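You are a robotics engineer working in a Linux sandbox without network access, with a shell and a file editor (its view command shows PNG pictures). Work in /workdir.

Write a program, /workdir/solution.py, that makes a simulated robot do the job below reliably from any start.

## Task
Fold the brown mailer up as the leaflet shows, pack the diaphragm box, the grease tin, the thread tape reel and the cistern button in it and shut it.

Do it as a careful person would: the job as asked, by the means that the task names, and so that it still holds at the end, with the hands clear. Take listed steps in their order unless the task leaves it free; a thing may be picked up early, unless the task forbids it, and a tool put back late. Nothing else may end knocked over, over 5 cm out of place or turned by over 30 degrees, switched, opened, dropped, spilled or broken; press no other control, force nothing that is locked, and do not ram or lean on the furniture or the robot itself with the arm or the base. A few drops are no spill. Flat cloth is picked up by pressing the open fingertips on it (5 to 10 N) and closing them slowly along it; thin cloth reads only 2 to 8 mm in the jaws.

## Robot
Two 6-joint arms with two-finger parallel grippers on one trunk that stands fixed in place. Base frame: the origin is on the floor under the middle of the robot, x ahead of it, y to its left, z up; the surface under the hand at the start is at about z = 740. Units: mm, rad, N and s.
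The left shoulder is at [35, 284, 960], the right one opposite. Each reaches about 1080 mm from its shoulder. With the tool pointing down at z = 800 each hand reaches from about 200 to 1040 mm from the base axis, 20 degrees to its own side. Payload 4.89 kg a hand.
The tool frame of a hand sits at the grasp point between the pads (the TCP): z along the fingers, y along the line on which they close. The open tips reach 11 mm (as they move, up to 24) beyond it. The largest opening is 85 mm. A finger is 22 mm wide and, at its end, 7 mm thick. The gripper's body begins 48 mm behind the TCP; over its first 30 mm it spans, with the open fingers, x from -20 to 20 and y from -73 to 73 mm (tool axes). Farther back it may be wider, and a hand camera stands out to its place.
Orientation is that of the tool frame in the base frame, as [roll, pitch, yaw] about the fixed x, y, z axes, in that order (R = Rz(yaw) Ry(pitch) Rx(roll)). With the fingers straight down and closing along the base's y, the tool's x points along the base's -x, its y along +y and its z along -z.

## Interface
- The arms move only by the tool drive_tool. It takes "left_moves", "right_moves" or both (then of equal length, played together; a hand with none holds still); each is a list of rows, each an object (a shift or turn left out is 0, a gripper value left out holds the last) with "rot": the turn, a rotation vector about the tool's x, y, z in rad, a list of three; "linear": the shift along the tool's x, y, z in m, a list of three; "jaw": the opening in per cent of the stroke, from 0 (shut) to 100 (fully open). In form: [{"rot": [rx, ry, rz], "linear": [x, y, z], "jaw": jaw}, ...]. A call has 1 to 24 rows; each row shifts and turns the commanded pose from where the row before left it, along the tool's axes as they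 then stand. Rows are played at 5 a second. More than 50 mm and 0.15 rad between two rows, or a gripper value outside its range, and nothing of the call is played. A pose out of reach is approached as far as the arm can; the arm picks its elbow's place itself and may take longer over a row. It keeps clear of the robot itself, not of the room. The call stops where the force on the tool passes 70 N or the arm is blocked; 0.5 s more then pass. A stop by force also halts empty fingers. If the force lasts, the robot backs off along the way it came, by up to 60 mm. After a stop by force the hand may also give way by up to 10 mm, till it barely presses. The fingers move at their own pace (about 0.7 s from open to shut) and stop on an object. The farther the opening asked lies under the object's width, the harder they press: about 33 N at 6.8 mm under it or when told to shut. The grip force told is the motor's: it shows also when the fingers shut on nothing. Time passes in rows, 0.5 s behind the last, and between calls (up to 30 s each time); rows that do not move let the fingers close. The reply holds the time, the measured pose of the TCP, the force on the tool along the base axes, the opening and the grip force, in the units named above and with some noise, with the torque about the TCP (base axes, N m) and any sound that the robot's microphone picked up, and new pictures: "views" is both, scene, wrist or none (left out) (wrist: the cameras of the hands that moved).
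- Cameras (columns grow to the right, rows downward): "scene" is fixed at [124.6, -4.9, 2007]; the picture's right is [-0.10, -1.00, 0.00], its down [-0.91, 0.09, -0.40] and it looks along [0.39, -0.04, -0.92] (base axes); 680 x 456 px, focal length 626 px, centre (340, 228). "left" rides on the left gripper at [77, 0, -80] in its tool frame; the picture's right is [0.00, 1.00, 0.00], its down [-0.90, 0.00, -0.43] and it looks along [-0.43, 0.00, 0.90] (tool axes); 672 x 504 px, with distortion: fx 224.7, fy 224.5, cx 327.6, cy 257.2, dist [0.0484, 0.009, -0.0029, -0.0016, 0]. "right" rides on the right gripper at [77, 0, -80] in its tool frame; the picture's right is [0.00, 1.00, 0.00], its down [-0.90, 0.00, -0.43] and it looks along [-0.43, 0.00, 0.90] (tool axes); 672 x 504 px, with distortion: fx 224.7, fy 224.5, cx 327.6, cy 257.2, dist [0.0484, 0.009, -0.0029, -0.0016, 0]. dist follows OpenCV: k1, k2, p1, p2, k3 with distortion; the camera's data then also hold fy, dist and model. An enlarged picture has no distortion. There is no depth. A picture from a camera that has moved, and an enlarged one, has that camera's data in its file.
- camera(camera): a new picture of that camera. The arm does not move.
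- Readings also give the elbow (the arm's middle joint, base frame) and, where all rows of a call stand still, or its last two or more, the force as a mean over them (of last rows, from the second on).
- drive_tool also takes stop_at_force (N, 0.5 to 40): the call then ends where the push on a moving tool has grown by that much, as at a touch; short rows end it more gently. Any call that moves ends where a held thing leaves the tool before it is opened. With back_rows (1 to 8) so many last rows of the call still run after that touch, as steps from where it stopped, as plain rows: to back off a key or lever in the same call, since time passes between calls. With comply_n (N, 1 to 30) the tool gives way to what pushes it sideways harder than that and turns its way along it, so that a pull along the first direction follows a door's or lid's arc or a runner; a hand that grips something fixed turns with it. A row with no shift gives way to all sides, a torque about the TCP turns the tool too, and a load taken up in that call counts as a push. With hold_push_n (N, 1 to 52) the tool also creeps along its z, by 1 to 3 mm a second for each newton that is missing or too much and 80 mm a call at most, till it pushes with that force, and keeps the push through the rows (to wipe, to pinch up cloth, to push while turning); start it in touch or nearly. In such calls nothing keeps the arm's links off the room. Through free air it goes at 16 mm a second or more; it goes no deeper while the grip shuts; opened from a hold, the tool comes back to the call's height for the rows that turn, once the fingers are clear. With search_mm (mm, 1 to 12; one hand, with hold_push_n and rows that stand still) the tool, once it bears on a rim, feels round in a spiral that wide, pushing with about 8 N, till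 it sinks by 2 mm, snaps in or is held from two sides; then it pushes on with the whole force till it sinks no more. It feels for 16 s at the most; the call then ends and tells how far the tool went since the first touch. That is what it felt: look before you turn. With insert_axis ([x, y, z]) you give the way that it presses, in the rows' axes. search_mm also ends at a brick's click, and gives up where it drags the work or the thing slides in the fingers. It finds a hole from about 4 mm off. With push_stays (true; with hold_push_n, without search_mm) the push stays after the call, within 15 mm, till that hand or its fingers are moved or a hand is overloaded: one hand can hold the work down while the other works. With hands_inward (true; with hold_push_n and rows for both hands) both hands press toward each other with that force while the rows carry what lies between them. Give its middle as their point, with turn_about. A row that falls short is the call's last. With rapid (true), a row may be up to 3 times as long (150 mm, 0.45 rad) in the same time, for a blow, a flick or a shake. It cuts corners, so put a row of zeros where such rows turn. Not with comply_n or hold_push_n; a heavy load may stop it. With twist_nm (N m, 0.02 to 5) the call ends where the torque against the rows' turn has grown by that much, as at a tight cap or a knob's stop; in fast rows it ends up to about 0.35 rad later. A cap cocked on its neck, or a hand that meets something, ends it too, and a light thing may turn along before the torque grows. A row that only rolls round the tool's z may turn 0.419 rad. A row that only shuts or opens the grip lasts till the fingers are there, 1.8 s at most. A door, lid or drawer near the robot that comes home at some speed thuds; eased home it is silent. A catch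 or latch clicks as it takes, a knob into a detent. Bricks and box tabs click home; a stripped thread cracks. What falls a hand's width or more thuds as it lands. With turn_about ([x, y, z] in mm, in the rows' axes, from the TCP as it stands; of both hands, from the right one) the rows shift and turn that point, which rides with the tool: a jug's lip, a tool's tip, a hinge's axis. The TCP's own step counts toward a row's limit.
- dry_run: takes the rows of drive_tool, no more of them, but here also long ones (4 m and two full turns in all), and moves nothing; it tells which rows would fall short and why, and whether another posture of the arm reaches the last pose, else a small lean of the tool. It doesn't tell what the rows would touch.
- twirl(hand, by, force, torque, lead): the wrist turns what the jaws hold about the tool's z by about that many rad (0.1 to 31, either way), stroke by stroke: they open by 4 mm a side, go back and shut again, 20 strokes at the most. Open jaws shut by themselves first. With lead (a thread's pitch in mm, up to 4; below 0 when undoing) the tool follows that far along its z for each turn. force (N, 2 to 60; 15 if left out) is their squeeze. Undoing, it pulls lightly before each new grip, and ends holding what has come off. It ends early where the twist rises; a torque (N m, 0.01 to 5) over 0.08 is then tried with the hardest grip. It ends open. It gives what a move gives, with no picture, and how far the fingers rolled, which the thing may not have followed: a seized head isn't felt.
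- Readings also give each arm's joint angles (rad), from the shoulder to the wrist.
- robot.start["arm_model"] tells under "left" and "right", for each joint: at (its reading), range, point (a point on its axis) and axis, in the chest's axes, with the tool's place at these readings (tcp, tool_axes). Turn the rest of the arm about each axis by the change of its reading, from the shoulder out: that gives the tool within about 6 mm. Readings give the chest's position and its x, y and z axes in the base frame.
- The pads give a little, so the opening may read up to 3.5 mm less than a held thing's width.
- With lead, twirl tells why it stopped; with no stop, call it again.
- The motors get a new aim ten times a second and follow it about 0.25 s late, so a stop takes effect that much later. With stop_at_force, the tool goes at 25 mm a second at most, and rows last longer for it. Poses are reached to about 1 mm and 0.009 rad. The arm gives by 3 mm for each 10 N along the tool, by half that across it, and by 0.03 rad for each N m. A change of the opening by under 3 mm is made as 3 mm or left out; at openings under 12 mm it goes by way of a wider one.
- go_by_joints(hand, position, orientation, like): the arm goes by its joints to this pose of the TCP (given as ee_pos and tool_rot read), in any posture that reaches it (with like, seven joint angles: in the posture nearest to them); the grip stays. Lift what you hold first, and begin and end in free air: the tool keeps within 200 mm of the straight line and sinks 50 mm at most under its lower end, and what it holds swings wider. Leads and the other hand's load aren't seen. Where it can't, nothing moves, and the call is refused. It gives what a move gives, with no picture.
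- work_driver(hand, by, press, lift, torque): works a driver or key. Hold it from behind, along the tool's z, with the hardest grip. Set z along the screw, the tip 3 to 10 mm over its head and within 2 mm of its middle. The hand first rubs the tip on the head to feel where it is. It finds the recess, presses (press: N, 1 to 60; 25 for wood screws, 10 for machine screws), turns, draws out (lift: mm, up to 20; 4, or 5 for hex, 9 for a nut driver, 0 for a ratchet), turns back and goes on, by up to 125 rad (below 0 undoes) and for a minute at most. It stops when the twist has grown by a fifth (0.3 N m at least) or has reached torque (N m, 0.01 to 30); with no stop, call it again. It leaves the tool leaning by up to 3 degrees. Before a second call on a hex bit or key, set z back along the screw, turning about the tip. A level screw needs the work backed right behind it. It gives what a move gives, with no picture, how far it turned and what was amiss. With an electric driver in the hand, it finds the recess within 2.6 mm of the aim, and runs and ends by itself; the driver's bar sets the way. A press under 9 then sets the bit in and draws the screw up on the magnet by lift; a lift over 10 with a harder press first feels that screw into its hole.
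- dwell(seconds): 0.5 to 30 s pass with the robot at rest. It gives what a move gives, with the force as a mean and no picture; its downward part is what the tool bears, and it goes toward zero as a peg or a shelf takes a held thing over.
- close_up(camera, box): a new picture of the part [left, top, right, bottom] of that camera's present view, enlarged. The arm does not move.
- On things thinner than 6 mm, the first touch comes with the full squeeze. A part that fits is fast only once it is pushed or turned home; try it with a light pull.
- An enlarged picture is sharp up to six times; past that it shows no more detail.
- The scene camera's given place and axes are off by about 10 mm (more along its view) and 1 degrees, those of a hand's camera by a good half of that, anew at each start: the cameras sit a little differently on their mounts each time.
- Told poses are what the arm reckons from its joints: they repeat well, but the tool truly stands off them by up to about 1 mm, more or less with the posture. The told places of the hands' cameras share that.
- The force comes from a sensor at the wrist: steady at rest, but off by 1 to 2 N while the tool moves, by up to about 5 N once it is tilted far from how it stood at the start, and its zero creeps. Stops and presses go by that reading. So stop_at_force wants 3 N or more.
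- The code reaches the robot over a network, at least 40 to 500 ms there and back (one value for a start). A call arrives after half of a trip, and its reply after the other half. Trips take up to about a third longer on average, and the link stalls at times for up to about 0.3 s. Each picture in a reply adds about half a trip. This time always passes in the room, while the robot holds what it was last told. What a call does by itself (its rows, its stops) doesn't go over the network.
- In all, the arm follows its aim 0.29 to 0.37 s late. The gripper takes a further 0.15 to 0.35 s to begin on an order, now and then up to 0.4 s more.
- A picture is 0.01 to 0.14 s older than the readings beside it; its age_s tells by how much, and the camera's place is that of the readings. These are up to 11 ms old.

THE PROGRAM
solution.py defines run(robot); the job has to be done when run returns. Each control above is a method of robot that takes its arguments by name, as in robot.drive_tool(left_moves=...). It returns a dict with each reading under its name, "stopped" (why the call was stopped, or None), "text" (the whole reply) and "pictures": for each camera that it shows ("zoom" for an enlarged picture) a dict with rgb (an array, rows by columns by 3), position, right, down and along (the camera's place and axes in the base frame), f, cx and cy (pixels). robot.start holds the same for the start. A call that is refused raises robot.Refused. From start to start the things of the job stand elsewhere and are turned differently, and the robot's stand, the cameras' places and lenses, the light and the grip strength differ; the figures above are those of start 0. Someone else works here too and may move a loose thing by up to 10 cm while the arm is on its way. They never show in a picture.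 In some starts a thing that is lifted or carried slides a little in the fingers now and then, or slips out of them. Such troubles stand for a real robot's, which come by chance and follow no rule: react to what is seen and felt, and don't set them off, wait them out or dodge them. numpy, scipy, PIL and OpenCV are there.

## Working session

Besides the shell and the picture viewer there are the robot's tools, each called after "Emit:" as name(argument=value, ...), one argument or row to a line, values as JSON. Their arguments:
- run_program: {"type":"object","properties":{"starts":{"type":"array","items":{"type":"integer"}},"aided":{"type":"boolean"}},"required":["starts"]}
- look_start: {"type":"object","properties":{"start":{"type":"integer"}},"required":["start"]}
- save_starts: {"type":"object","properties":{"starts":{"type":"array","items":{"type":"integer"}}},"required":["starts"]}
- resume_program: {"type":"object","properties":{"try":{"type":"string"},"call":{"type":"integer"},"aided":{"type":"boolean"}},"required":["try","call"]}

Start 0 reads:
clock: 0.0
left_ee_pos: [524.7, 197.0, 1049.0]
left_tool_rot: [3.141, 0.0, -3.141]
left_force: [0.0, 0.0, 0.0]
left_torque: [0.0, 0.0, 0.0]
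left_grip_width: 85.2
left_grasp_force: 0.0
left_joint angles: [0.183, 0.04, 0.0, 1.772, 1.812, 1.571, 0.183]
left_elbow: [75.0, 410.0, 1385.1]
right_ee_pos: [591.8, -194.6, 1019.5]
right_tool_rot: [-3.141, 0.0, -3.141]
right_force: [0.0, 0.0, 0.0]
right_torque: [0.0, 0.0, 0.0]
right_grip_width: 85.2
right_grasp_force: 0.0
right_joint angles: [0.168, 0.206, 0.0, 1.662, 1.868, 1.571, 0.168]
right_elbow: [144.0, -399.0, 1376.1]
chest position: [0.0, 0.2, 960.0]
chest axes: [[1.0, -0.0002, 0.0], [0.0002, 1.0, 0.0], [0.0, 0.0, 1.0]]
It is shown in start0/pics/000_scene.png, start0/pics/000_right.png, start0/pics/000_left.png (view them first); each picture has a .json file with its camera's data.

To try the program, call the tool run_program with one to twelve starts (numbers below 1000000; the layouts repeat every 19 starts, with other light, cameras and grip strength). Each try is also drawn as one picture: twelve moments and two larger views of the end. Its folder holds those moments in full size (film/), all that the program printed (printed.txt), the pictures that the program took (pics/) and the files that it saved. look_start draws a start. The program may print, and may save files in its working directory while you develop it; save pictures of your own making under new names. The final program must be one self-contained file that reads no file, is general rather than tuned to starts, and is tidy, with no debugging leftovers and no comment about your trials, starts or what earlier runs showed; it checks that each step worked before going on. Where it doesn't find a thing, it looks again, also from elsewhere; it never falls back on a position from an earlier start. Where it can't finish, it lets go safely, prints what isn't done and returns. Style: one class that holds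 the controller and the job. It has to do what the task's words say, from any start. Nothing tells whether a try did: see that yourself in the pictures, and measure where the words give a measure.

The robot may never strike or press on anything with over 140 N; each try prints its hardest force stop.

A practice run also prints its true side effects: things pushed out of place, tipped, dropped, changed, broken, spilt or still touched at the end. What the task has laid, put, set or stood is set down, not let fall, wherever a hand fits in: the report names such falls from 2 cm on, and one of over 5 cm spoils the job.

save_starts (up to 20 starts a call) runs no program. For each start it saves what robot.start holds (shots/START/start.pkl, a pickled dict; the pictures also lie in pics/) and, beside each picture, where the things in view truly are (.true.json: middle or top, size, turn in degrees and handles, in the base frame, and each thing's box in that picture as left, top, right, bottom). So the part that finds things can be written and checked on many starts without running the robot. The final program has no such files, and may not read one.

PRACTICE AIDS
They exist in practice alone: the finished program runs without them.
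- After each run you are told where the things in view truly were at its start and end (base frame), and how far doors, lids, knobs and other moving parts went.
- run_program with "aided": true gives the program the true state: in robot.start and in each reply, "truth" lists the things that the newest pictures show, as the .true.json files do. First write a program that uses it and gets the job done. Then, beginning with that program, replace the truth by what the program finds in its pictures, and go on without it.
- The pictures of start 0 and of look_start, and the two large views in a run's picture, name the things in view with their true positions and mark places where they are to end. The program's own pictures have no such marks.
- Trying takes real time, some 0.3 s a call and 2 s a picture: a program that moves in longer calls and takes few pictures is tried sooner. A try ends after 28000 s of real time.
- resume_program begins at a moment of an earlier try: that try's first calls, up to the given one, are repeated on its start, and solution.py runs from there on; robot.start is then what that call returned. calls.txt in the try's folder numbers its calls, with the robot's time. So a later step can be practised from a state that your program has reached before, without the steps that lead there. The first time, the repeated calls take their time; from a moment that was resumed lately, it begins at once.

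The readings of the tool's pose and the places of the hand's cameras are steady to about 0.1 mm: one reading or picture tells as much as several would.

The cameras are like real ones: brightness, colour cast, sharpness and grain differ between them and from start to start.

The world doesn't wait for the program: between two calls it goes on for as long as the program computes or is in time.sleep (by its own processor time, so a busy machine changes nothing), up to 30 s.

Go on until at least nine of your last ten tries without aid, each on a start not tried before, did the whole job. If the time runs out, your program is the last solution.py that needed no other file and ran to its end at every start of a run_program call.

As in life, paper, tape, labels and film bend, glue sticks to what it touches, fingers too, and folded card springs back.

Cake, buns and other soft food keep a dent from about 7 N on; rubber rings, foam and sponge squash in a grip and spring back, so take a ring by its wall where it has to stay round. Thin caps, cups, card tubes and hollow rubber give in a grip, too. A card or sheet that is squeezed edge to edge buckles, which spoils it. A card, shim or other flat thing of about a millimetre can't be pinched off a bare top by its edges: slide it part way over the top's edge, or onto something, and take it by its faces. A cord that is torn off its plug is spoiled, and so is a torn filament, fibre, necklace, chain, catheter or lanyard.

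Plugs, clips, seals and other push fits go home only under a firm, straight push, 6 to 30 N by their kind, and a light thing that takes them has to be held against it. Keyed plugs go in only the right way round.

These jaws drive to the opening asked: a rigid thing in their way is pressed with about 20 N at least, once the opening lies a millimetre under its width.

```bash
cd /workdir; ls -laR . | head -50; cat start0/pics/*.json; nproc; free -g; python3 -V
```

```text
.:
total 16
drwxr-xr-x  4 agent agent 4096 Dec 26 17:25 .
drwxr-xr-x 22 root  root  4096 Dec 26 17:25 ..
drwxr-xr-x  2 agent agent 4096 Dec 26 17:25 pics
drwxr-xr-x  3 agent agent 4096 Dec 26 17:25 start0

./pics:
total 8
drwxr-xr-x 2 agent agent 4096 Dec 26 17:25 .
drwxr-xr-x 4 agent agent 4096 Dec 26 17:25 ..

./start0:
total 12
drwxr-xr-x 3 agent agent 4096 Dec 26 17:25 .
drwxr-xr-x 4 agent agent 4096 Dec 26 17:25 ..
drwxr-xr-x 2 agent agent 4096 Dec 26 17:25 pics

./start0/pics:
total 1368
drwxr-xr-x 2 agent agent   4096 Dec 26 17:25 .
drwxr-xr-x 3 agent agent   4096 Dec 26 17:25 ..
-rw-r--r-- 1 agent agent    271 Jan  1  1970 000_left.json
-rw-r--r-- 1 agent agent 480620 Jan  1  1970 000_left.png
-rw-r--r-- 1 agent agent    271 Jan  1  1970 000_right.json
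-rw-r--r-- 1 agent agent 480326 Jan  1  1970 000_right.png
-rw-r--r-- 1 agent agent    195 Jan  1  1970 000_scene.json
-rw-r--r-- 1 agent agent 411529 Jan  1  1970 000_scene.png
{"position": [447.3, 197.0, 1128.3], "right": [0.0014, 1.0, -0.0006], "down": [0.9024, -0.001, 0.4309], "along": [0.4309, -0.001, -0.9024], "f": 224.7, "cx": 327.6, "cy": 257.2, "fy": 224.5, "dist": [0.0484, 0.009, -0.0029, -0.0016, 0], "model": "radial", "age_s": 0.031}{"position": [515.5, -195.2, 1099.0], "right": [0.0015, 1.0, 0.0002], "down": [0.9024, -0.0014, 0.431], "along": [0.431, -0.0004, -0.9024], "f": 224.7, "cx": 327.6, "cy": 257.2, "fy": 224.5, "dist": [0.0484, 0.009, -0.0029, -0.0016, 0], "model": "radial", "age_s": 0.049}{"position": [124.6, -4.9, 2007.0], "right": [-0.0953, -0.9955, 0.0], "down": [-0.9145, 0.0875, -0.395], "along": [0.3932, -0.0376, -0.9187], "f": 626.4, "cx": 340.0, "cy": 228.0, "age_s": 0.036}2
               total        used        free      shared  buff/cache   available
Mem:               3           0           3           0           0           3
Swap:              0           0           0
Python 3.13.15
```

View /workdir/start0/pics/000_scene.png

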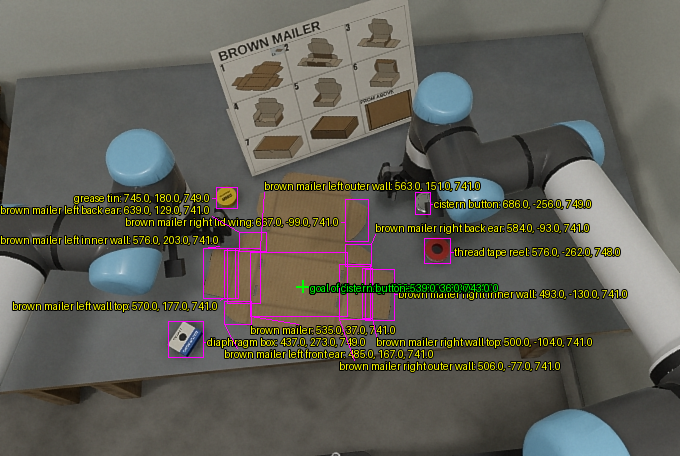

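View /workdir/start0/pics/000_right.png

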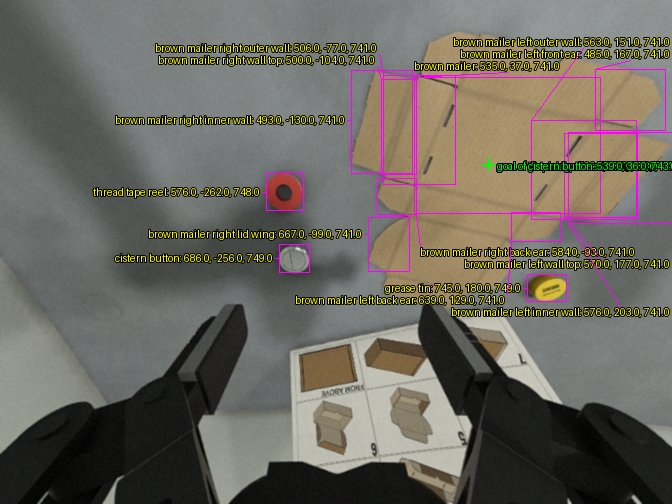

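View /workdir/start0/pics/000_left.png

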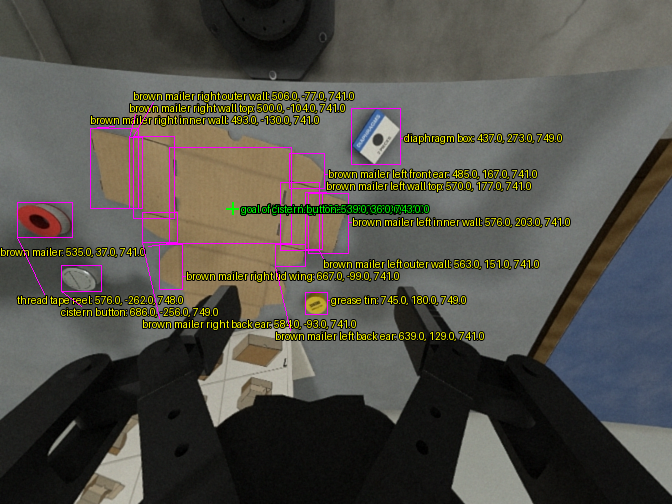

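Emit:
save_starts(
  starts=[0,1,2,3,4,5,6,7,8,9,10,11,12,13,14,15,16,17,18],
)

```text
shots/0: start.pkl, pics/000_scene.true.json, pics/000_right.true.json, pics/000_left.true.json
shots/1: start.pkl, pics/000_scene.true.json, pics/000_right.true.json, pics/000_left.true.json
shots/2: start.pkl, pics/000_scene.true.json, pics/000_right.true.json, pics/000_left.true.json
shots/3: start.pkl, pics/000_scene.true.json, pics/000_right.true.json, pics/000_left.true.json
shots/4: start.pkl, pics/000_scene.true.json, pics/000_right.true.json, pics/000_left.true.json
shots/5: start.pkl, pics/000_scene.true.json, pics/000_right.true.json, pics/000_left.true.json
shots/6: start.pkl, pics/000_scene.true.json, pics/000_right.true.json, pics/000_left.true.json
shots/7: start.pkl, pics/000_scene.true.json, pics/000_right.true.json, pics/000_left.true.json
shots/8: start.pkl, pics/000_scene.true.json, pics/000_right.true.json, pics/000_left.true.json
shots/9: start.pkl, pics/000_scene.true.json, pics/000_right.true.json, pics/000_left.true.json
shots/10: start.pkl, pics/000_scene.true.json, pics/000_right.true.json, pics/000_left.true.json
shots/11: start.pkl, pics/000_scene.true.json, pics/000_right.true.json, pics/000_left.true.json
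shots/12: start.pkl, pics/000_scene.true.json, pics/000_right.true.json, pics/000_left.true.json
shots/13: start.pkl, pics/000_scene.true.json, pics/000_right.true.json, pics/000_left.true.json
shots/14: start.pkl, pics/000_scene.true.json, pics/000_right.true.json, pics/000_left.true.json
shots/15: start.pkl, pics/000_scene.true.json, pics/000_right.true.json, pics/000_left.true.json
shots/16: start.pkl, pics/000_scene.true.json, pics/000_right.true.json, pics/000_left.true.json
shots/17: start.pkl, pics/000_scene.true.json, pics/000_right.true.json, pics/000_left.true.json
shots/18: start.pkl, pics/000_scene.true.json, pics/000_right.true.json, pics/000_left.true.json
```

```bash
cd /workdir; ls shots/0 shots/0/pics; cat shots/0/pics/000_scene.true.json; python3 -c "
import pickle
s=pickle.load(open('shots/0/start.pkl','rb'))
for k,v in s.items():
    if k=='pictures':
        for c,p in v.items(): print(c,{a:(b.shape if a=='rgb' else b) for a,b in p.items()})
    else: print(k,':',v)
"; pip list 2>/dev/null
```

```text
shots/0:
pics
start.pkl

shots/0/pics:
000_left.json
000_left.png
000_left.true.json
000_right.json
000_right.png
000_right.true.json
000_scene.json
000_scene.png
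000_scene.true.json
{"time_s": 0.0, "things": [{"name": "brown mailer", "centre": [535.0, 37.0, 741.0], "size": [186.0, 113.0, 3.0], "yaw": -104.0, "tilt": 0, "foot_top_z": [740.0, 743.0], "box": [250, 252, 347, 316]}, {"name": "diaphragm box", "centre": [437.0, 273.0, 749.0], "size": [56.0, 44.0, 19.0], "yaw": 145.0, "tilt": 0, "foot_top_z": [740.0, 759.0], "box": [168, 321, 203, 357]}, {"name": "brown mailer inside", "top": [539.0, 36.0, 743.0], "size": [142.0, 86.0], "yaw": -104.0}, {"name": "grease tin", "centre": [745.0, 180.0, 749.0], "size": [45.0, 45.0, 19.0], "yaw": -62.0, "tilt": 0, "foot_top_z": [740.0, 759.0], "box": [216, 187, 237, 208]}, {"name": "thread tape reel", "centre": [576.0, -262.0, 748.0], "size": [52.0, 52.0, 17.0], "yaw": -103.0, "tilt": 0, "foot_top_z": [740.0, 757.0], "box": [424, 238, 450, 263]}, {"name": "cistern button", "centre": [686.0, -256.0, 749.0], "size": [50.0, 50.0, 19.0], "yaw": -88.0, "tilt": 0, "foot_top_z": [740.0, 759.0], "box": [415, 192, 430, 214]}, {"name": "brown mailer right back ear", "centre": [584.0, -93.0, 741.0], "handles": [[575.0, -112.0, 741.0]], "moves": "turns", "axis": [-0.97, 0.24, 0.0], "pivot": [592.0, -70.0, 741.0], "now": 0.0, "shut_open": [90.0, 0.0], "box": [345, 244, 371, 266]}, {"name": "brown mailer right inner wall", "centre": [493.0, -130.0, 741.0], "handles": [[489.0, -145.0, 741.0]], "moves": "turns", "axis": [-0.97, 0.24, 0.0], "pivot": [499.0, -107.0, 741.0], "now": 0.0, "shut_open": [90.0, 0.0], "box": [365, 269, 394, 320]}, {"name": "brown mailer right lid wing", "centre": [667.0, -99.0, 741.0], "handles": [[676.0, -115.0, 741.0]], "moves": "turns", "axis": [-0.97, 0.24, 0.0], "pivot": [668.0, -81.0, 741.0], "now": 0.0, "shut_open": [90.0, 0.0], "box": [345, 199, 368, 241]}, {"name": "brown mailer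 right wall top", "centre": [500.0, -104.0, 741.0], "moves": "turns", "axis": [-0.97, 0.24, 0.0], "pivot": [500.0, -100.0, 741.0], "now": 0.0, "shut_open": [90.0, 0.0], "box": [362, 268, 372, 318]}, {"name": "brown mailer left wall top", "centre": [570.0, 177.0, 741.0], "moves": "turns", "axis": [0.97, -0.24, 0.0], "pivot": [569.0, 174.0, 741.0], "now": 0.0, "shut_open": [90.0, 0.0], "box": [224, 250, 238, 298]}, {"name": "brown mailer left front ear", "centre": [485.0, 167.0, 741.0], "handles": [[494.0, 185.0, 741.0]], "moves": "turns", "axis": [0.97, -0.24, 0.0], "pivot": [478.0, 144.0, 741.0], "now": -0.0, "shut_open": [90.0, 0.0], "box": [224, 301, 251, 324]}, {"name": "brown mailer left inner wall", "centre": [576.0, 203.0, 741.0], "handles": [[580.0, 219.0, 741.0]], "moves": "turns", "axis": [0.97, -0.24, 0.0], "pivot": [571.0, 180.0, 741.0], "now": 0.0, "shut_open": [90.0, 0.0], "box": [203, 248, 235, 298]}, {"name": "brown mailer left outer wall", "centre": [563.0, 151.0, 741.0], "moves": "turns", "axis": [0.97, -0.24, 0.0], "pivot": [557.0, 127.0, 741.0], "now": 0.0, "shut_open": [90.0, 0.0], "box": [227, 248, 260, 303]}, {"name": "brown mailer right outer wall", "centre": [506.0, -77.0, 741.0], "moves": "turns", "axis": [-0.97, 0.24, 0.0], "pivot": [512.0, -54.0, 741.0], "now": 0.0, "shut_open": [90.0, 0.0], "box": [339, 264, 370, 319]}, {"name": "brown mailer left back ear", "centre": [639.0, 129.0, 741.0], "handles": [[640.0, 149.0, 741.0]], "moves": "turns", "axis": [0.97, -0.24, 0.0], "pivot": [635.0, 104.0, 741.0], "now": 0.0, "shut_open": [90.0, 0.0], "box": [239, 232, 266, 251]}]}stopped : None
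text : clock: 0.0
left_ee_pos: [524.7, 197.0, 1049.0]
left_tool_rot: [3.141, 0.0, -3.141]
left_force: [0.0, 0.0, 0.0]
left_torque: [0.0, 0.0, 0.0]
left_grip_width: 85.2
left_grasp_force: 0.0
left_joint angles: [0.183, 0.04, 0.0, 1.772, 1.812, 1.571, 0.183]
left_elbow: [75.0, 410.0, 1385.1]
right_ee_pos: [591.8, -194.6, 1019.5]
right_tool_rot: [-3.141, 0.0, -3.141]
right_force: [0.0, 0.0, 0.0]
right_torque: [0.0, 0.0, 0.0]
right_grip_width: 85.2
right_grasp_force: 0.0
right_joint angles: [0.168, 0.206, 0.0, 1.662, 1.868, 1.571, 0.168]
right_elbow: [144.0, -399.0, 1376.1]
chest position: [0.0, 0.2, 960.0]
chest axes: [[1.0, -0.0002, 0.0], [0.0002, 1.0, 0.0], [0.0, 0.0, 1.0]]
clock : 0.0
left_ee_pos : [524.7, 197.0, 1049.0]
left_tool_rot : [3.141, 0.0, -3.141]
left_force : [0.0, 0.0, 0.0]
left_torque : [0.0, 0.0, 0.0]
left_grip_width : 85.2
left_grasp_force : 0.0
left_joint angles : [0.183, 0.04, 0.0, 1.772, 1.812, 1.571, 0.183]
left_elbow : [75.0, 410.0, 1385.1]
right_ee_pos : [591.8, -194.6, 1019.5]
right_tool_rot : [-3.141, 0.0, -3.141]
right_force : [0.0, 0.0, 0.0]
right_torque : [0.0, 0.0, 0.0]
right_grip_width : 85.2
right_grasp_force : 0.0
right_joint angles : [0.168, 0.206, 0.0, 1.662, 1.868, 1.571, 0.168]
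right_elbow : [144.0, -399.0, 1376.1]
chest position : [0.0, 0.2, 960.0]
chest axes : [[1.0, -0.0002, 0.0], [0.0002, 1.0, 0.0], [0.0, 0.0, 1.0]]
scene {'position': array([ 124.6,   -4.9, 2007. ]), 'right': array([-0.0953, -0.9955,  0.    ]), 'down': array([-0.9145,  0.0875, -0.395 ]), 'along': array([ 0.3932, -0.0376, -0.9187]), 'f': 626.4, 'cx': 340.0, 'cy': 228.0, 'age_s': 0.036, 'rgb': (456, 680, 3)}
right {'position': array([ 515.5, -195.2, 1099. ]), 'right': array([1.5e-03, 1.0e+00, 2.0e-04]), 'down': array([ 0.9024, -0.0014,  0.431 ]), 'along': array([ 4.310e-01, -4.000e-04, -9.024e-01]), 'f': 224.7, 'cx': 327.6, 'cy': 257.2, 'fy': 224.5, 'dist': array([ 0.0484,  0.009 , -0.0029, -0.0016,  0.    ]), 'model': 'radial', 'age_s': 0.049, 'rgb': (504, 672, 3)}
left {'position': array([ 447.3,  197. , 1128.3]), 'right': array([ 1.4e-03,  1.0e+00, -6.0e-04]), 'down': array([ 0.9024, -0.001 ,  0.4309]), 'along': array([ 0.4309, -0.001 , -0.9024]), 'f': 224.7, 'cx': 327.6, 'cy': 257.2, 'fy': 224.5, 'dist': array([ 0.0484,  0.009 , -0.0029, -0.0016,  0.    ]), 'model': 'radial', 'age_s': 0.031, 'rgb': (504, 672, 3)}
arm_model : {'left': {'at': [0.18396, 0.03997, 0.0, 1.77221, 1.812, 1.5708, 0.18396], 'range': [[-2.96706, 2.96706], [-1.65806, 1.95477], [0.0, 0.0], [0.03491, 2.86234], [-1.15192, 4.76475], [-2.96706, 2.96706], [-3.05433, 3.05433]], 'point': [[60.0, 420.0, 0.0], [34.8, 284.3, 0.0], [34.8, 284.3, 0.0], [75.4, 410.0, 424.7], [449.6, 340.4, 331.0], [426.4, 215.5, 330.9], [524.7, 197.2, 230.9]], 'axis': [[0.0, 0.0, -1.0], [0.183, 0.9831, 0.0], [0.0, 0.0, 0.0], [0.183, 0.9831, 0.0], [-0.183, -0.9831, 0.0], [0.9831, -0.183, -0.0001], [0.0001, 0.0, 1.0]], 'slides': [False, False, False, False, False, False, False], 'tcp': [524.7, 197.2, 88.9], 'tool_axes': [[-1.0, 0.0002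, 0.0001], [0.0002, 1.0, 0.0], [-0.0001, 0.0, -1.0]]}, 'right': {'at': [0.16685, 0.20595, 0.0, 1.66138, 1.86768, 1.57027, 0.16685], 'range': [[-2.96706, 2.96706], [-1.65806, 1.95477], [0.0, 0.0], [0.03491, 2.86234], [-1.15192, 4.76475], [-2.96706, 2.96706], [-3.05433, 3.05433]], 'point': [[60.0, -420.0, 0.0], [37.1, -283.9, 0.0], [37.1, -283.9, 0.0], [144.5, -398.7, 416.0], [514.2, -336.4, 301.5], [493.1, -211.2, 301.5], [591.8, -194.5, 201.5]], 'axis': [[0.0, 0.0, 1.0], [-0.166, 0.9861, 0.0], [0.0, 0.0, 0.0], [-0.166, 0.9861, 0.0], [0.166, -0.9861, 0.0], [-0.9861, -0.166, -0.0004], [0.0003, 0.0006, -1.0]], 'slides': [False, False, False, False, False, False, False], 'tcp': [591.8, -194.5, 59.5], 'tool_axes': [[-1.0, 0.0001, -0.0003], [0.0001, 1.0, 0.0006], [0.0003, 0.0006, -1.0]]}}
```

```bash
cd /workdir; python3 -c "
import json,glob
for s in range(19):
    th={}
    for c in ['scene','left','right']:
        for t in json.load(open(f'shots/{s}/pics/000_{c}.true.json'))['things']:
            th[t['name']]=t
    print('---',s)
    for n,t in th.items():
        if 'size' in t: print('  ',n,t.get('centre',t.get('top')),t['size'],t['yaw'])
    print('   parts',[n.replace('brown mailer ','') for n,t in th.items() if 'size' not in t])
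"; python3 -c "
from PIL import Image
import numpy as np
W=Image.new('RGB',(680*3,456*3))
for i in range(9):
    W.paste(Image.open(f'shots/{i}/pics/000_scene.png'),((i%3)*680,(i//3)*456))
W.save('/tmp/m0.png')
W=Image.new('RGB',(680*3,456*4))
for i in range(10):
    W.paste(Image.open(f'shots/{i+9}/pics/000_scene.png'),((i%3)*680,(i//3)*456))
W.save('/tmp/m1.png')
"; python3 -c "import scipy,cv2,numpy;print(scipy.__version__,cv2.__version__,numpy.__version__)"; python3 -c "import matplotlib"; python3 -c "import mujoco"
```

```text
--- 0
   brown mailer [535.0, 37.0, 741.0] [186.0, 113.0, 3.0] -104.0
   diaphragm box [437.0, 273.0, 749.0] [56.0, 44.0, 19.0] 145.0
   brown mailer inside [539.0, 36.0, 743.0] [142.0, 86.0] -104.0
   grease tin [745.0, 180.0, 749.0] [45.0, 45.0, 19.0] -62.0
   thread tape reel [576.0, -262.0, 748.0] [52.0, 52.0, 17.0] -103.0
   cistern button [686.0, -256.0, 749.0] [50.0, 50.0, 19.0] -88.0
   parts ['right back ear', 'right inner wall', 'right lid wing', 'right wall top', 'left wall top', 'left front ear', 'left inner wall', 'left outer wall', 'right outer wall', 'left back ear']
--- 1
   brown mailer [685.0, -229.0, 741.0] [186.0, 113.0, 3.0] -106.0
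   diaphragm box [701.0, 196.0, 749.0] [56.0, 44.0, 19.0] 27.0
   brown mailer inside [689.0, -230.0, 743.0] [142.0, 86.0] -106.0
   grease tin [916.0, -53.0, 749.0] [45.0, 45.0, 19.0] -158.0
   thread tape reel [690.0, -480.0, 748.0] [52.0, 52.0, 17.0] -83.0
   cistern button [772.0, -492.0, 749.0] [50.0, 50.0, 19.0] 54.0
   parts ['right inner wall', 'right wall top', 'right outer wall', 'right back ear', 'right front ear', 'left front ear', 'right lid wing', 'left inner wall', 'left wall top', 'back wall']
--- 2
   brown mailer [567.0, 23.0, 741.0] [186.0, 113.0, 3.0] -58.0
   diaphragm box [640.0, 393.0, 749.0] [56.0, 44.0, 19.0] -18.0
   brown mailer inside [570.0, 25.0, 743.0] [142.0, 86.0] -58.0
   grease tin [547.0, 288.0, 749.0] [45.0, 45.0, 19.0] 73.0
   thread tape reel [582.0, -389.0, 748.0] [52.0, 52.0, 17.0] 57.0
   cistern button [696.0, -296.0, 749.0] [50.0, 50.0, 19.0] 82.0
   parts ['right front ear', 'right wall top', 'right outer wall', 'right inner wall', 'left lid wing', 'front wall', 'tuck flap', 'left back ear', 'lid', 'right back ear']
--- 3
   brown mailer [759.0, 26.0, 741.0] [186.0, 113.0, 3.0] -12.0
   diaphragm box [674.0, 349.0, 749.0] [56.0, 44.0, 19.0] 34.0
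   brown mailer inside [760.0, 29.0, 743.0] [142.0, 86.0] -12.0
   grease tin [535.0, 202.0, 749.0] [45.0, 45.0, 19.0] 34.0
   thread tape reel [602.0, -330.0, 748.0] [52.0, 52.0, 17.0] 131.0
   cistern button [882.0, -295.0, 749.0] [50.0, 50.0, 19.0] 41.0
   parts ['left lid wing', 'tuck flap', 'left back ear', 'lid', 'back wall', 'left inner wall', 'left wall top', 'left outer wall', 'right lid wing', 'left front ear']
--- 4
   brown mailer [694.0, -13.0, 741.0] [186.0, 113.0, 3.0] 153.0
   diaphragm box [589.0, 301.0, 749.0] [56.0, 44.0, 19.0] -40.0
   brown mailer inside [693.0, -16.0, 743.0] [142.0, 86.0] 153.0
   grease tin [754.0, 149.0, 749.0] [45.0, 45.0, 19.0] 95.0
   thread tape reel [758.0, -356.0, 748.0] [52.0, 52.0, 17.0] -71.0
   cistern button [651.0, -330.0, 749.0] [50.0, 50.0, 19.0] -157.0
   parts ['right front ear', 'right inner wall', 'right wall top', 'tuck flap', 'right outer wall', 'left lid wing', 'front wall', 'lid', 'right back ear', 'right lid wing']
--- 5
   brown mailer [736.0, 55.0, 741.0] [186.0, 113.0, 3.0] 65.0
   diaphragm box [511.0, 268.0, 749.0] [56.0, 44.0, 19.0] -72.0
   brown mailer inside [732.0, 57.0, 743.0] [142.0, 86.0] 65.0
   grease tin [673.0, 355.0, 749.0] [45.0, 45.0, 19.0] 136.0
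   thread tape reel [784.0, -314.0, 748.0] [52.0, 52.0, 17.0] -174.0
   cistern button [764.0, -197.0, 749.0] [50.0, 50.0, 19.0] 16.0
   parts ['left inner wall', 'right lid wing', 'left wall top', 'left outer wall', 'right back ear', 'left front ear', 'left back ear', 'right inner wall', 'tuck flap', 'right wall top']
--- 6
   brown mailer [659.0, 110.0, 741.0] [186.0, 113.0, 3.0] -76.0
   diaphragm box [833.0, 322.0, 749.0] [56.0, 44.0, 19.0] -34.0
   brown mailer inside [663.0, 111.0, 743.0] [142.0, 86.0] -76.0
   grease tin [541.0, 469.0, 749.0] [45.0, 45.0, 19.0] -89.0
   thread tape reel [588.0, -285.0, 748.0] [52.0, 52.0, 17.0] -179.0
   cistern button [568.0, -124.0, 749.0] [50.0, 50.0, 19.0] 110.0
   parts ['right front ear', 'right inner wall', 'left inner wall', 'right wall top', 'right outer wall', 'left wall top', 'left back ear', 'front wall', 'left outer wall', 'left lid wing']
--- 7
   brown mailer [725.0, 99.0, 741.0] [186.0, 113.0, 3.0] -115.0
   diaphragm box [891.0, 319.0, 749.0] [56.0, 44.0, 19.0] -107.0
   brown mailer inside [729.0, 98.0, 743.0] [142.0, 86.0] -115.0
   grease tin [655.0, 376.0, 749.0] [45.0, 45.0, 19.0] -29.0
   thread tape reel [688.0, -238.0, 748.0] [52.0, 52.0, 17.0] 136.0
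   cistern button [563.0, -119.0, 749.0] [50.0, 50.0, 19.0] -100.0
   parts ['right inner wall', 'left front ear', 'right wall top', 'right front ear', 'right outer wall', 'front wall', 'right back ear', 'left outer wall', 'left wall top', 'left inner wall']
--- 8
   brown mailer [778.0, -122.0, 741.0] [186.0, 113.0, 3.0] 77.0
   diaphragm box [996.0, 332.0, 749.0] [56.0, 44.0, 19.0] -126.0
   brown mailer inside [774.0, -121.0, 743.0] [142.0, 86.0] 77.0
   grease tin [792.0, 180.0, 749.0] [45.0, 45.0, 19.0] 65.0
   thread tape reel [644.0, -346.0, 748.0] [52.0, 52.0, 17.0] 117.0
   cistern button [813.0, -383.0, 749.0] [50.0, 50.0, 19.0] 97.0
   parts ['left lid wing', 'right lid wing', 'left back ear', 'left inner wall', 'tuck flap', 'left wall top', 'left outer wall', 'right back ear', 'lid', 'back wall']
--- 9
   brown mailer [571.0, 46.0, 741.0] [186.0, 113.0, 3.0] -69.0
   diaphragm box [614.0, 321.0, 749.0] [56.0, 44.0, 19.0] -30.0
   brown mailer inside [574.0, 48.0, 743.0] [142.0, 86.0] -69.0
   grease tin [705.0, 270.0, 749.0] [45.0, 45.0, 19.0] 15.0
   thread tape reel [571.0, -238.0, 748.0] [52.0, 52.0, 17.0] -128.0
   cistern button [740.0, -180.0, 749.0] [50.0, 50.0, 19.0] 111.0
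   parts ['right inner wall', 'right wall top', 'right front ear', 'right outer wall', 'right back ear', 'left back ear', 'left inner wall', 'left lid wing', 'left wall top', 'left outer wall']
--- 10
   brown mailer [763.0, 157.0, 741.0] [186.0, 113.0, 3.0] 75.0
   diaphragm box [764.0, 400.0, 749.0] [56.0, 44.0, 19.0] -170.0
   brown mailer inside [760.0, 158.0, 743.0] [142.0, 86.0] 75.0
   grease tin [657.0, 478.0, 749.0] [45.0, 45.0, 19.0] -129.0
   thread tape reel [571.0, -207.0, 748.0] [52.0, 52.0, 17.0] 131.0
   cistern button [787.0, -137.0, 749.0] [50.0, 50.0, 19.0] 175.0
   parts ['right lid wing', 'left inner wall', 'left back ear', 'left wall top', 'right back ear', 'left lid wing', 'left outer wall', 'right inner wall', 'right wall top', 'tuck flap']
--- 11
   brown mailer [612.0, 57.0, 741.0] [186.0, 113.0, 3.0] -90.0
   diaphragm box [563.0, 340.0, 749.0] [56.0, 44.0, 19.0] -45.0
   brown mailer inside [616.0, 57.0, 743.0] [142.0, 86.0] -90.0
   grease tin [613.0, 461.0, 749.0] [45.0, 45.0, 19.0] 11.0
   thread tape reel [578.0, -212.0, 748.0] [52.0, 52.0, 17.0] -37.0
   cistern button [480.0, -148.0, 749.0] [50.0, 50.0, 19.0] 33.0
   parts ['right front ear', 'right wall top', 'right inner wall', 'right outer wall', 'right back ear', 'front wall', 'back wall', 'right lid wing', 'left inner wall', 'lid']
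--- 12
   brown mailer [625.0, 6.0, 741.0] [186.0, 113.0, 3.0] -133.0
   diaphragm box [695.0, 236.0, 749.0] [56.0, 44.0, 19.0] -75.0
   brown mailer inside [628.0, 3.0, 743.0] [142.0, 86.0] -133.0
   grease tin [573.0, 292.0, 749.0] [45.0, 45.0, 19.0] 169.0
   thread tape reel [582.0, -243.0, 748.0] [52.0, 52.0, 17.0] 117.0
   cistern button [707.0, -316.0, 749.0] [50.0, 50.0, 19.0] -132.0
   parts ['right inner wall', 'right wall top', 'right back ear', 'left front ear', 'right outer wall', 'right lid wing', 'right front ear', 'front wall', 'left inner wall', 'left wall top']
--- 13
   brown mailer [744.0, 148.0, 741.0] [186.0, 113.0, 3.0] 90.0
   diaphragm box [572.0, 350.0, 749.0] [56.0, 44.0, 19.0] 135.0
   brown mailer inside [740.0, 148.0, 743.0] [142.0, 86.0] 90.0
   grease tin [652.0, 369.0, 749.0] [45.0, 45.0, 19.0] -75.0
   thread tape reel [592.0, -140.0, 748.0] [52.0, 52.0, 17.0] -53.0
   cistern button [607.0, -253.0, 749.0] [50.0, 50.0, 19.0] 26.0
   parts ['left back ear', 'left lid wing', 'left inner wall', 'left wall top', 'right inner wall', 'left outer wall', 'right back ear', 'right wall top', 'right lid wing', 'right outer wall']
--- 14
   brown mailer [536.0, 13.0, 741.0] [186.0, 113.0, 3.0] -83.0
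   diaphragm box [611.0, 294.0, 749.0] [56.0, 44.0, 19.0] 132.0
   brown mailer inside [540.0, 13.0, 743.0] [142.0, 86.0] -83.0
   grease tin [477.0, 226.0, 749.0] [45.0, 45.0, 19.0] 18.0
   thread tape reel [580.0, -389.0, 748.0] [52.0, 52.0, 17.0] -153.0
   cistern button [706.0, -204.0, 749.0] [50.0, 50.0, 19.0] 130.0
   parts ['right inner wall', 'right wall top', 'right back ear', 'right outer wall', 'left lid wing', 'left back ear', 'right lid wing', 'right front ear', 'left inner wall', 'left wall top']
--- 15
   brown mailer [652.0, 53.0, 741.0] [186.0, 113.0, 3.0] 45.0
   diaphragm box [588.0, 404.0, 749.0] [56.0, 44.0, 19.0] -43.0
   brown mailer inside [649.0, 56.0, 743.0] [142.0, 86.0] 45.0
   grease tin [767.0, 320.0, 749.0] [45.0, 45.0, 19.0] -39.0
   thread tape reel [736.0, -323.0, 748.0] [52.0, 52.0, 17.0] -17.0
   cistern button [745.0, -129.0, 749.0] [50.0, 50.0, 19.0] 138.0
   parts ['right lid wing', 'right back ear', 'lid', 'tuck flap', 'back wall', 'right wall top', 'right outer wall', 'right inner wall', 'left front ear', 'left inner wall']
--- 16
   brown mailer [668.0, 69.0, 741.0] [186.0, 113.0, 3.0] 153.0
   diaphragm box [744.0, 221.0, 749.0] [56.0, 44.0, 19.0] 110.0
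   brown mailer inside [666.0, 66.0, 743.0] [142.0, 86.0] 153.0
   grease tin [604.0, 350.0, 749.0] [45.0, 45.0, 19.0] -111.0
   thread tape reel [786.0, -165.0, 748.0] [52.0, 52.0, 17.0] 9.0
   cistern button [688.0, -311.0, 749.0] [50.0, 50.0, 19.0] 122.0
   parts ['tuck flap', 'left lid wing', 'lid', 'right front ear', 'left back ear', 'back wall', 'right lid wing', 'front wall', 'right inner wall', 'right wall top']
--- 17
   brown mailer [605.0, -138.0, 741.0] [186.0, 113.0, 3.0] -128.0
   diaphragm box [795.0, 137.0, 749.0] [56.0, 44.0, 19.0] -149.0
   brown mailer inside [609.0, -141.0, 743.0] [142.0, 86.0] -128.0
   grease tin [545.0, 195.0, 749.0] [45.0, 45.0, 19.0] -157.0
   thread tape reel [525.0, -441.0, 748.0] [52.0, 52.0, 17.0] -56.0
   cistern button [636.0, -421.0, 749.0] [50.0, 50.0, 19.0] -61.0
   parts ['left front ear', 'left inner wall', 'left wall top', 'left outer wall', 'front wall', 'right inner wall', 'left back ear', 'right back ear', 'right wall top', 'right outer wall']
--- 18
   brown mailer [656.0, 37.0, 741.0] [186.0, 113.0, 3.0] -76.0
   diaphragm box [865.0, 408.0, 749.0] [56.0, 44.0, 19.0] -35.0
   brown mailer inside [660.0, 38.0, 743.0] [142.0, 86.0] -76.0
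   grease tin [636.0, 511.0, 749.0] [45.0, 45.0, 19.0] -24.0
   thread tape reel [636.0, -249.0, 748.0] [52.0, 52.0, 17.0] 114.0
   cistern button [795.0, -183.0, 749.0] [50.0, 50.0, 19.0] -34.0
   parts ['right inner wall', 'right wall top', 'right outer wall', 'right front ear', 'right back ear', 'left inner wall', 'front wall', 'left wall top', 'right lid wing', 'back wall']
1.16.1 4.12.0 2.3.5Traceback (most recent call last):
  File "<string>", line 1, in <module>
    import matplotlib
ModuleNotFoundError: No module named 'matplotlib'
```

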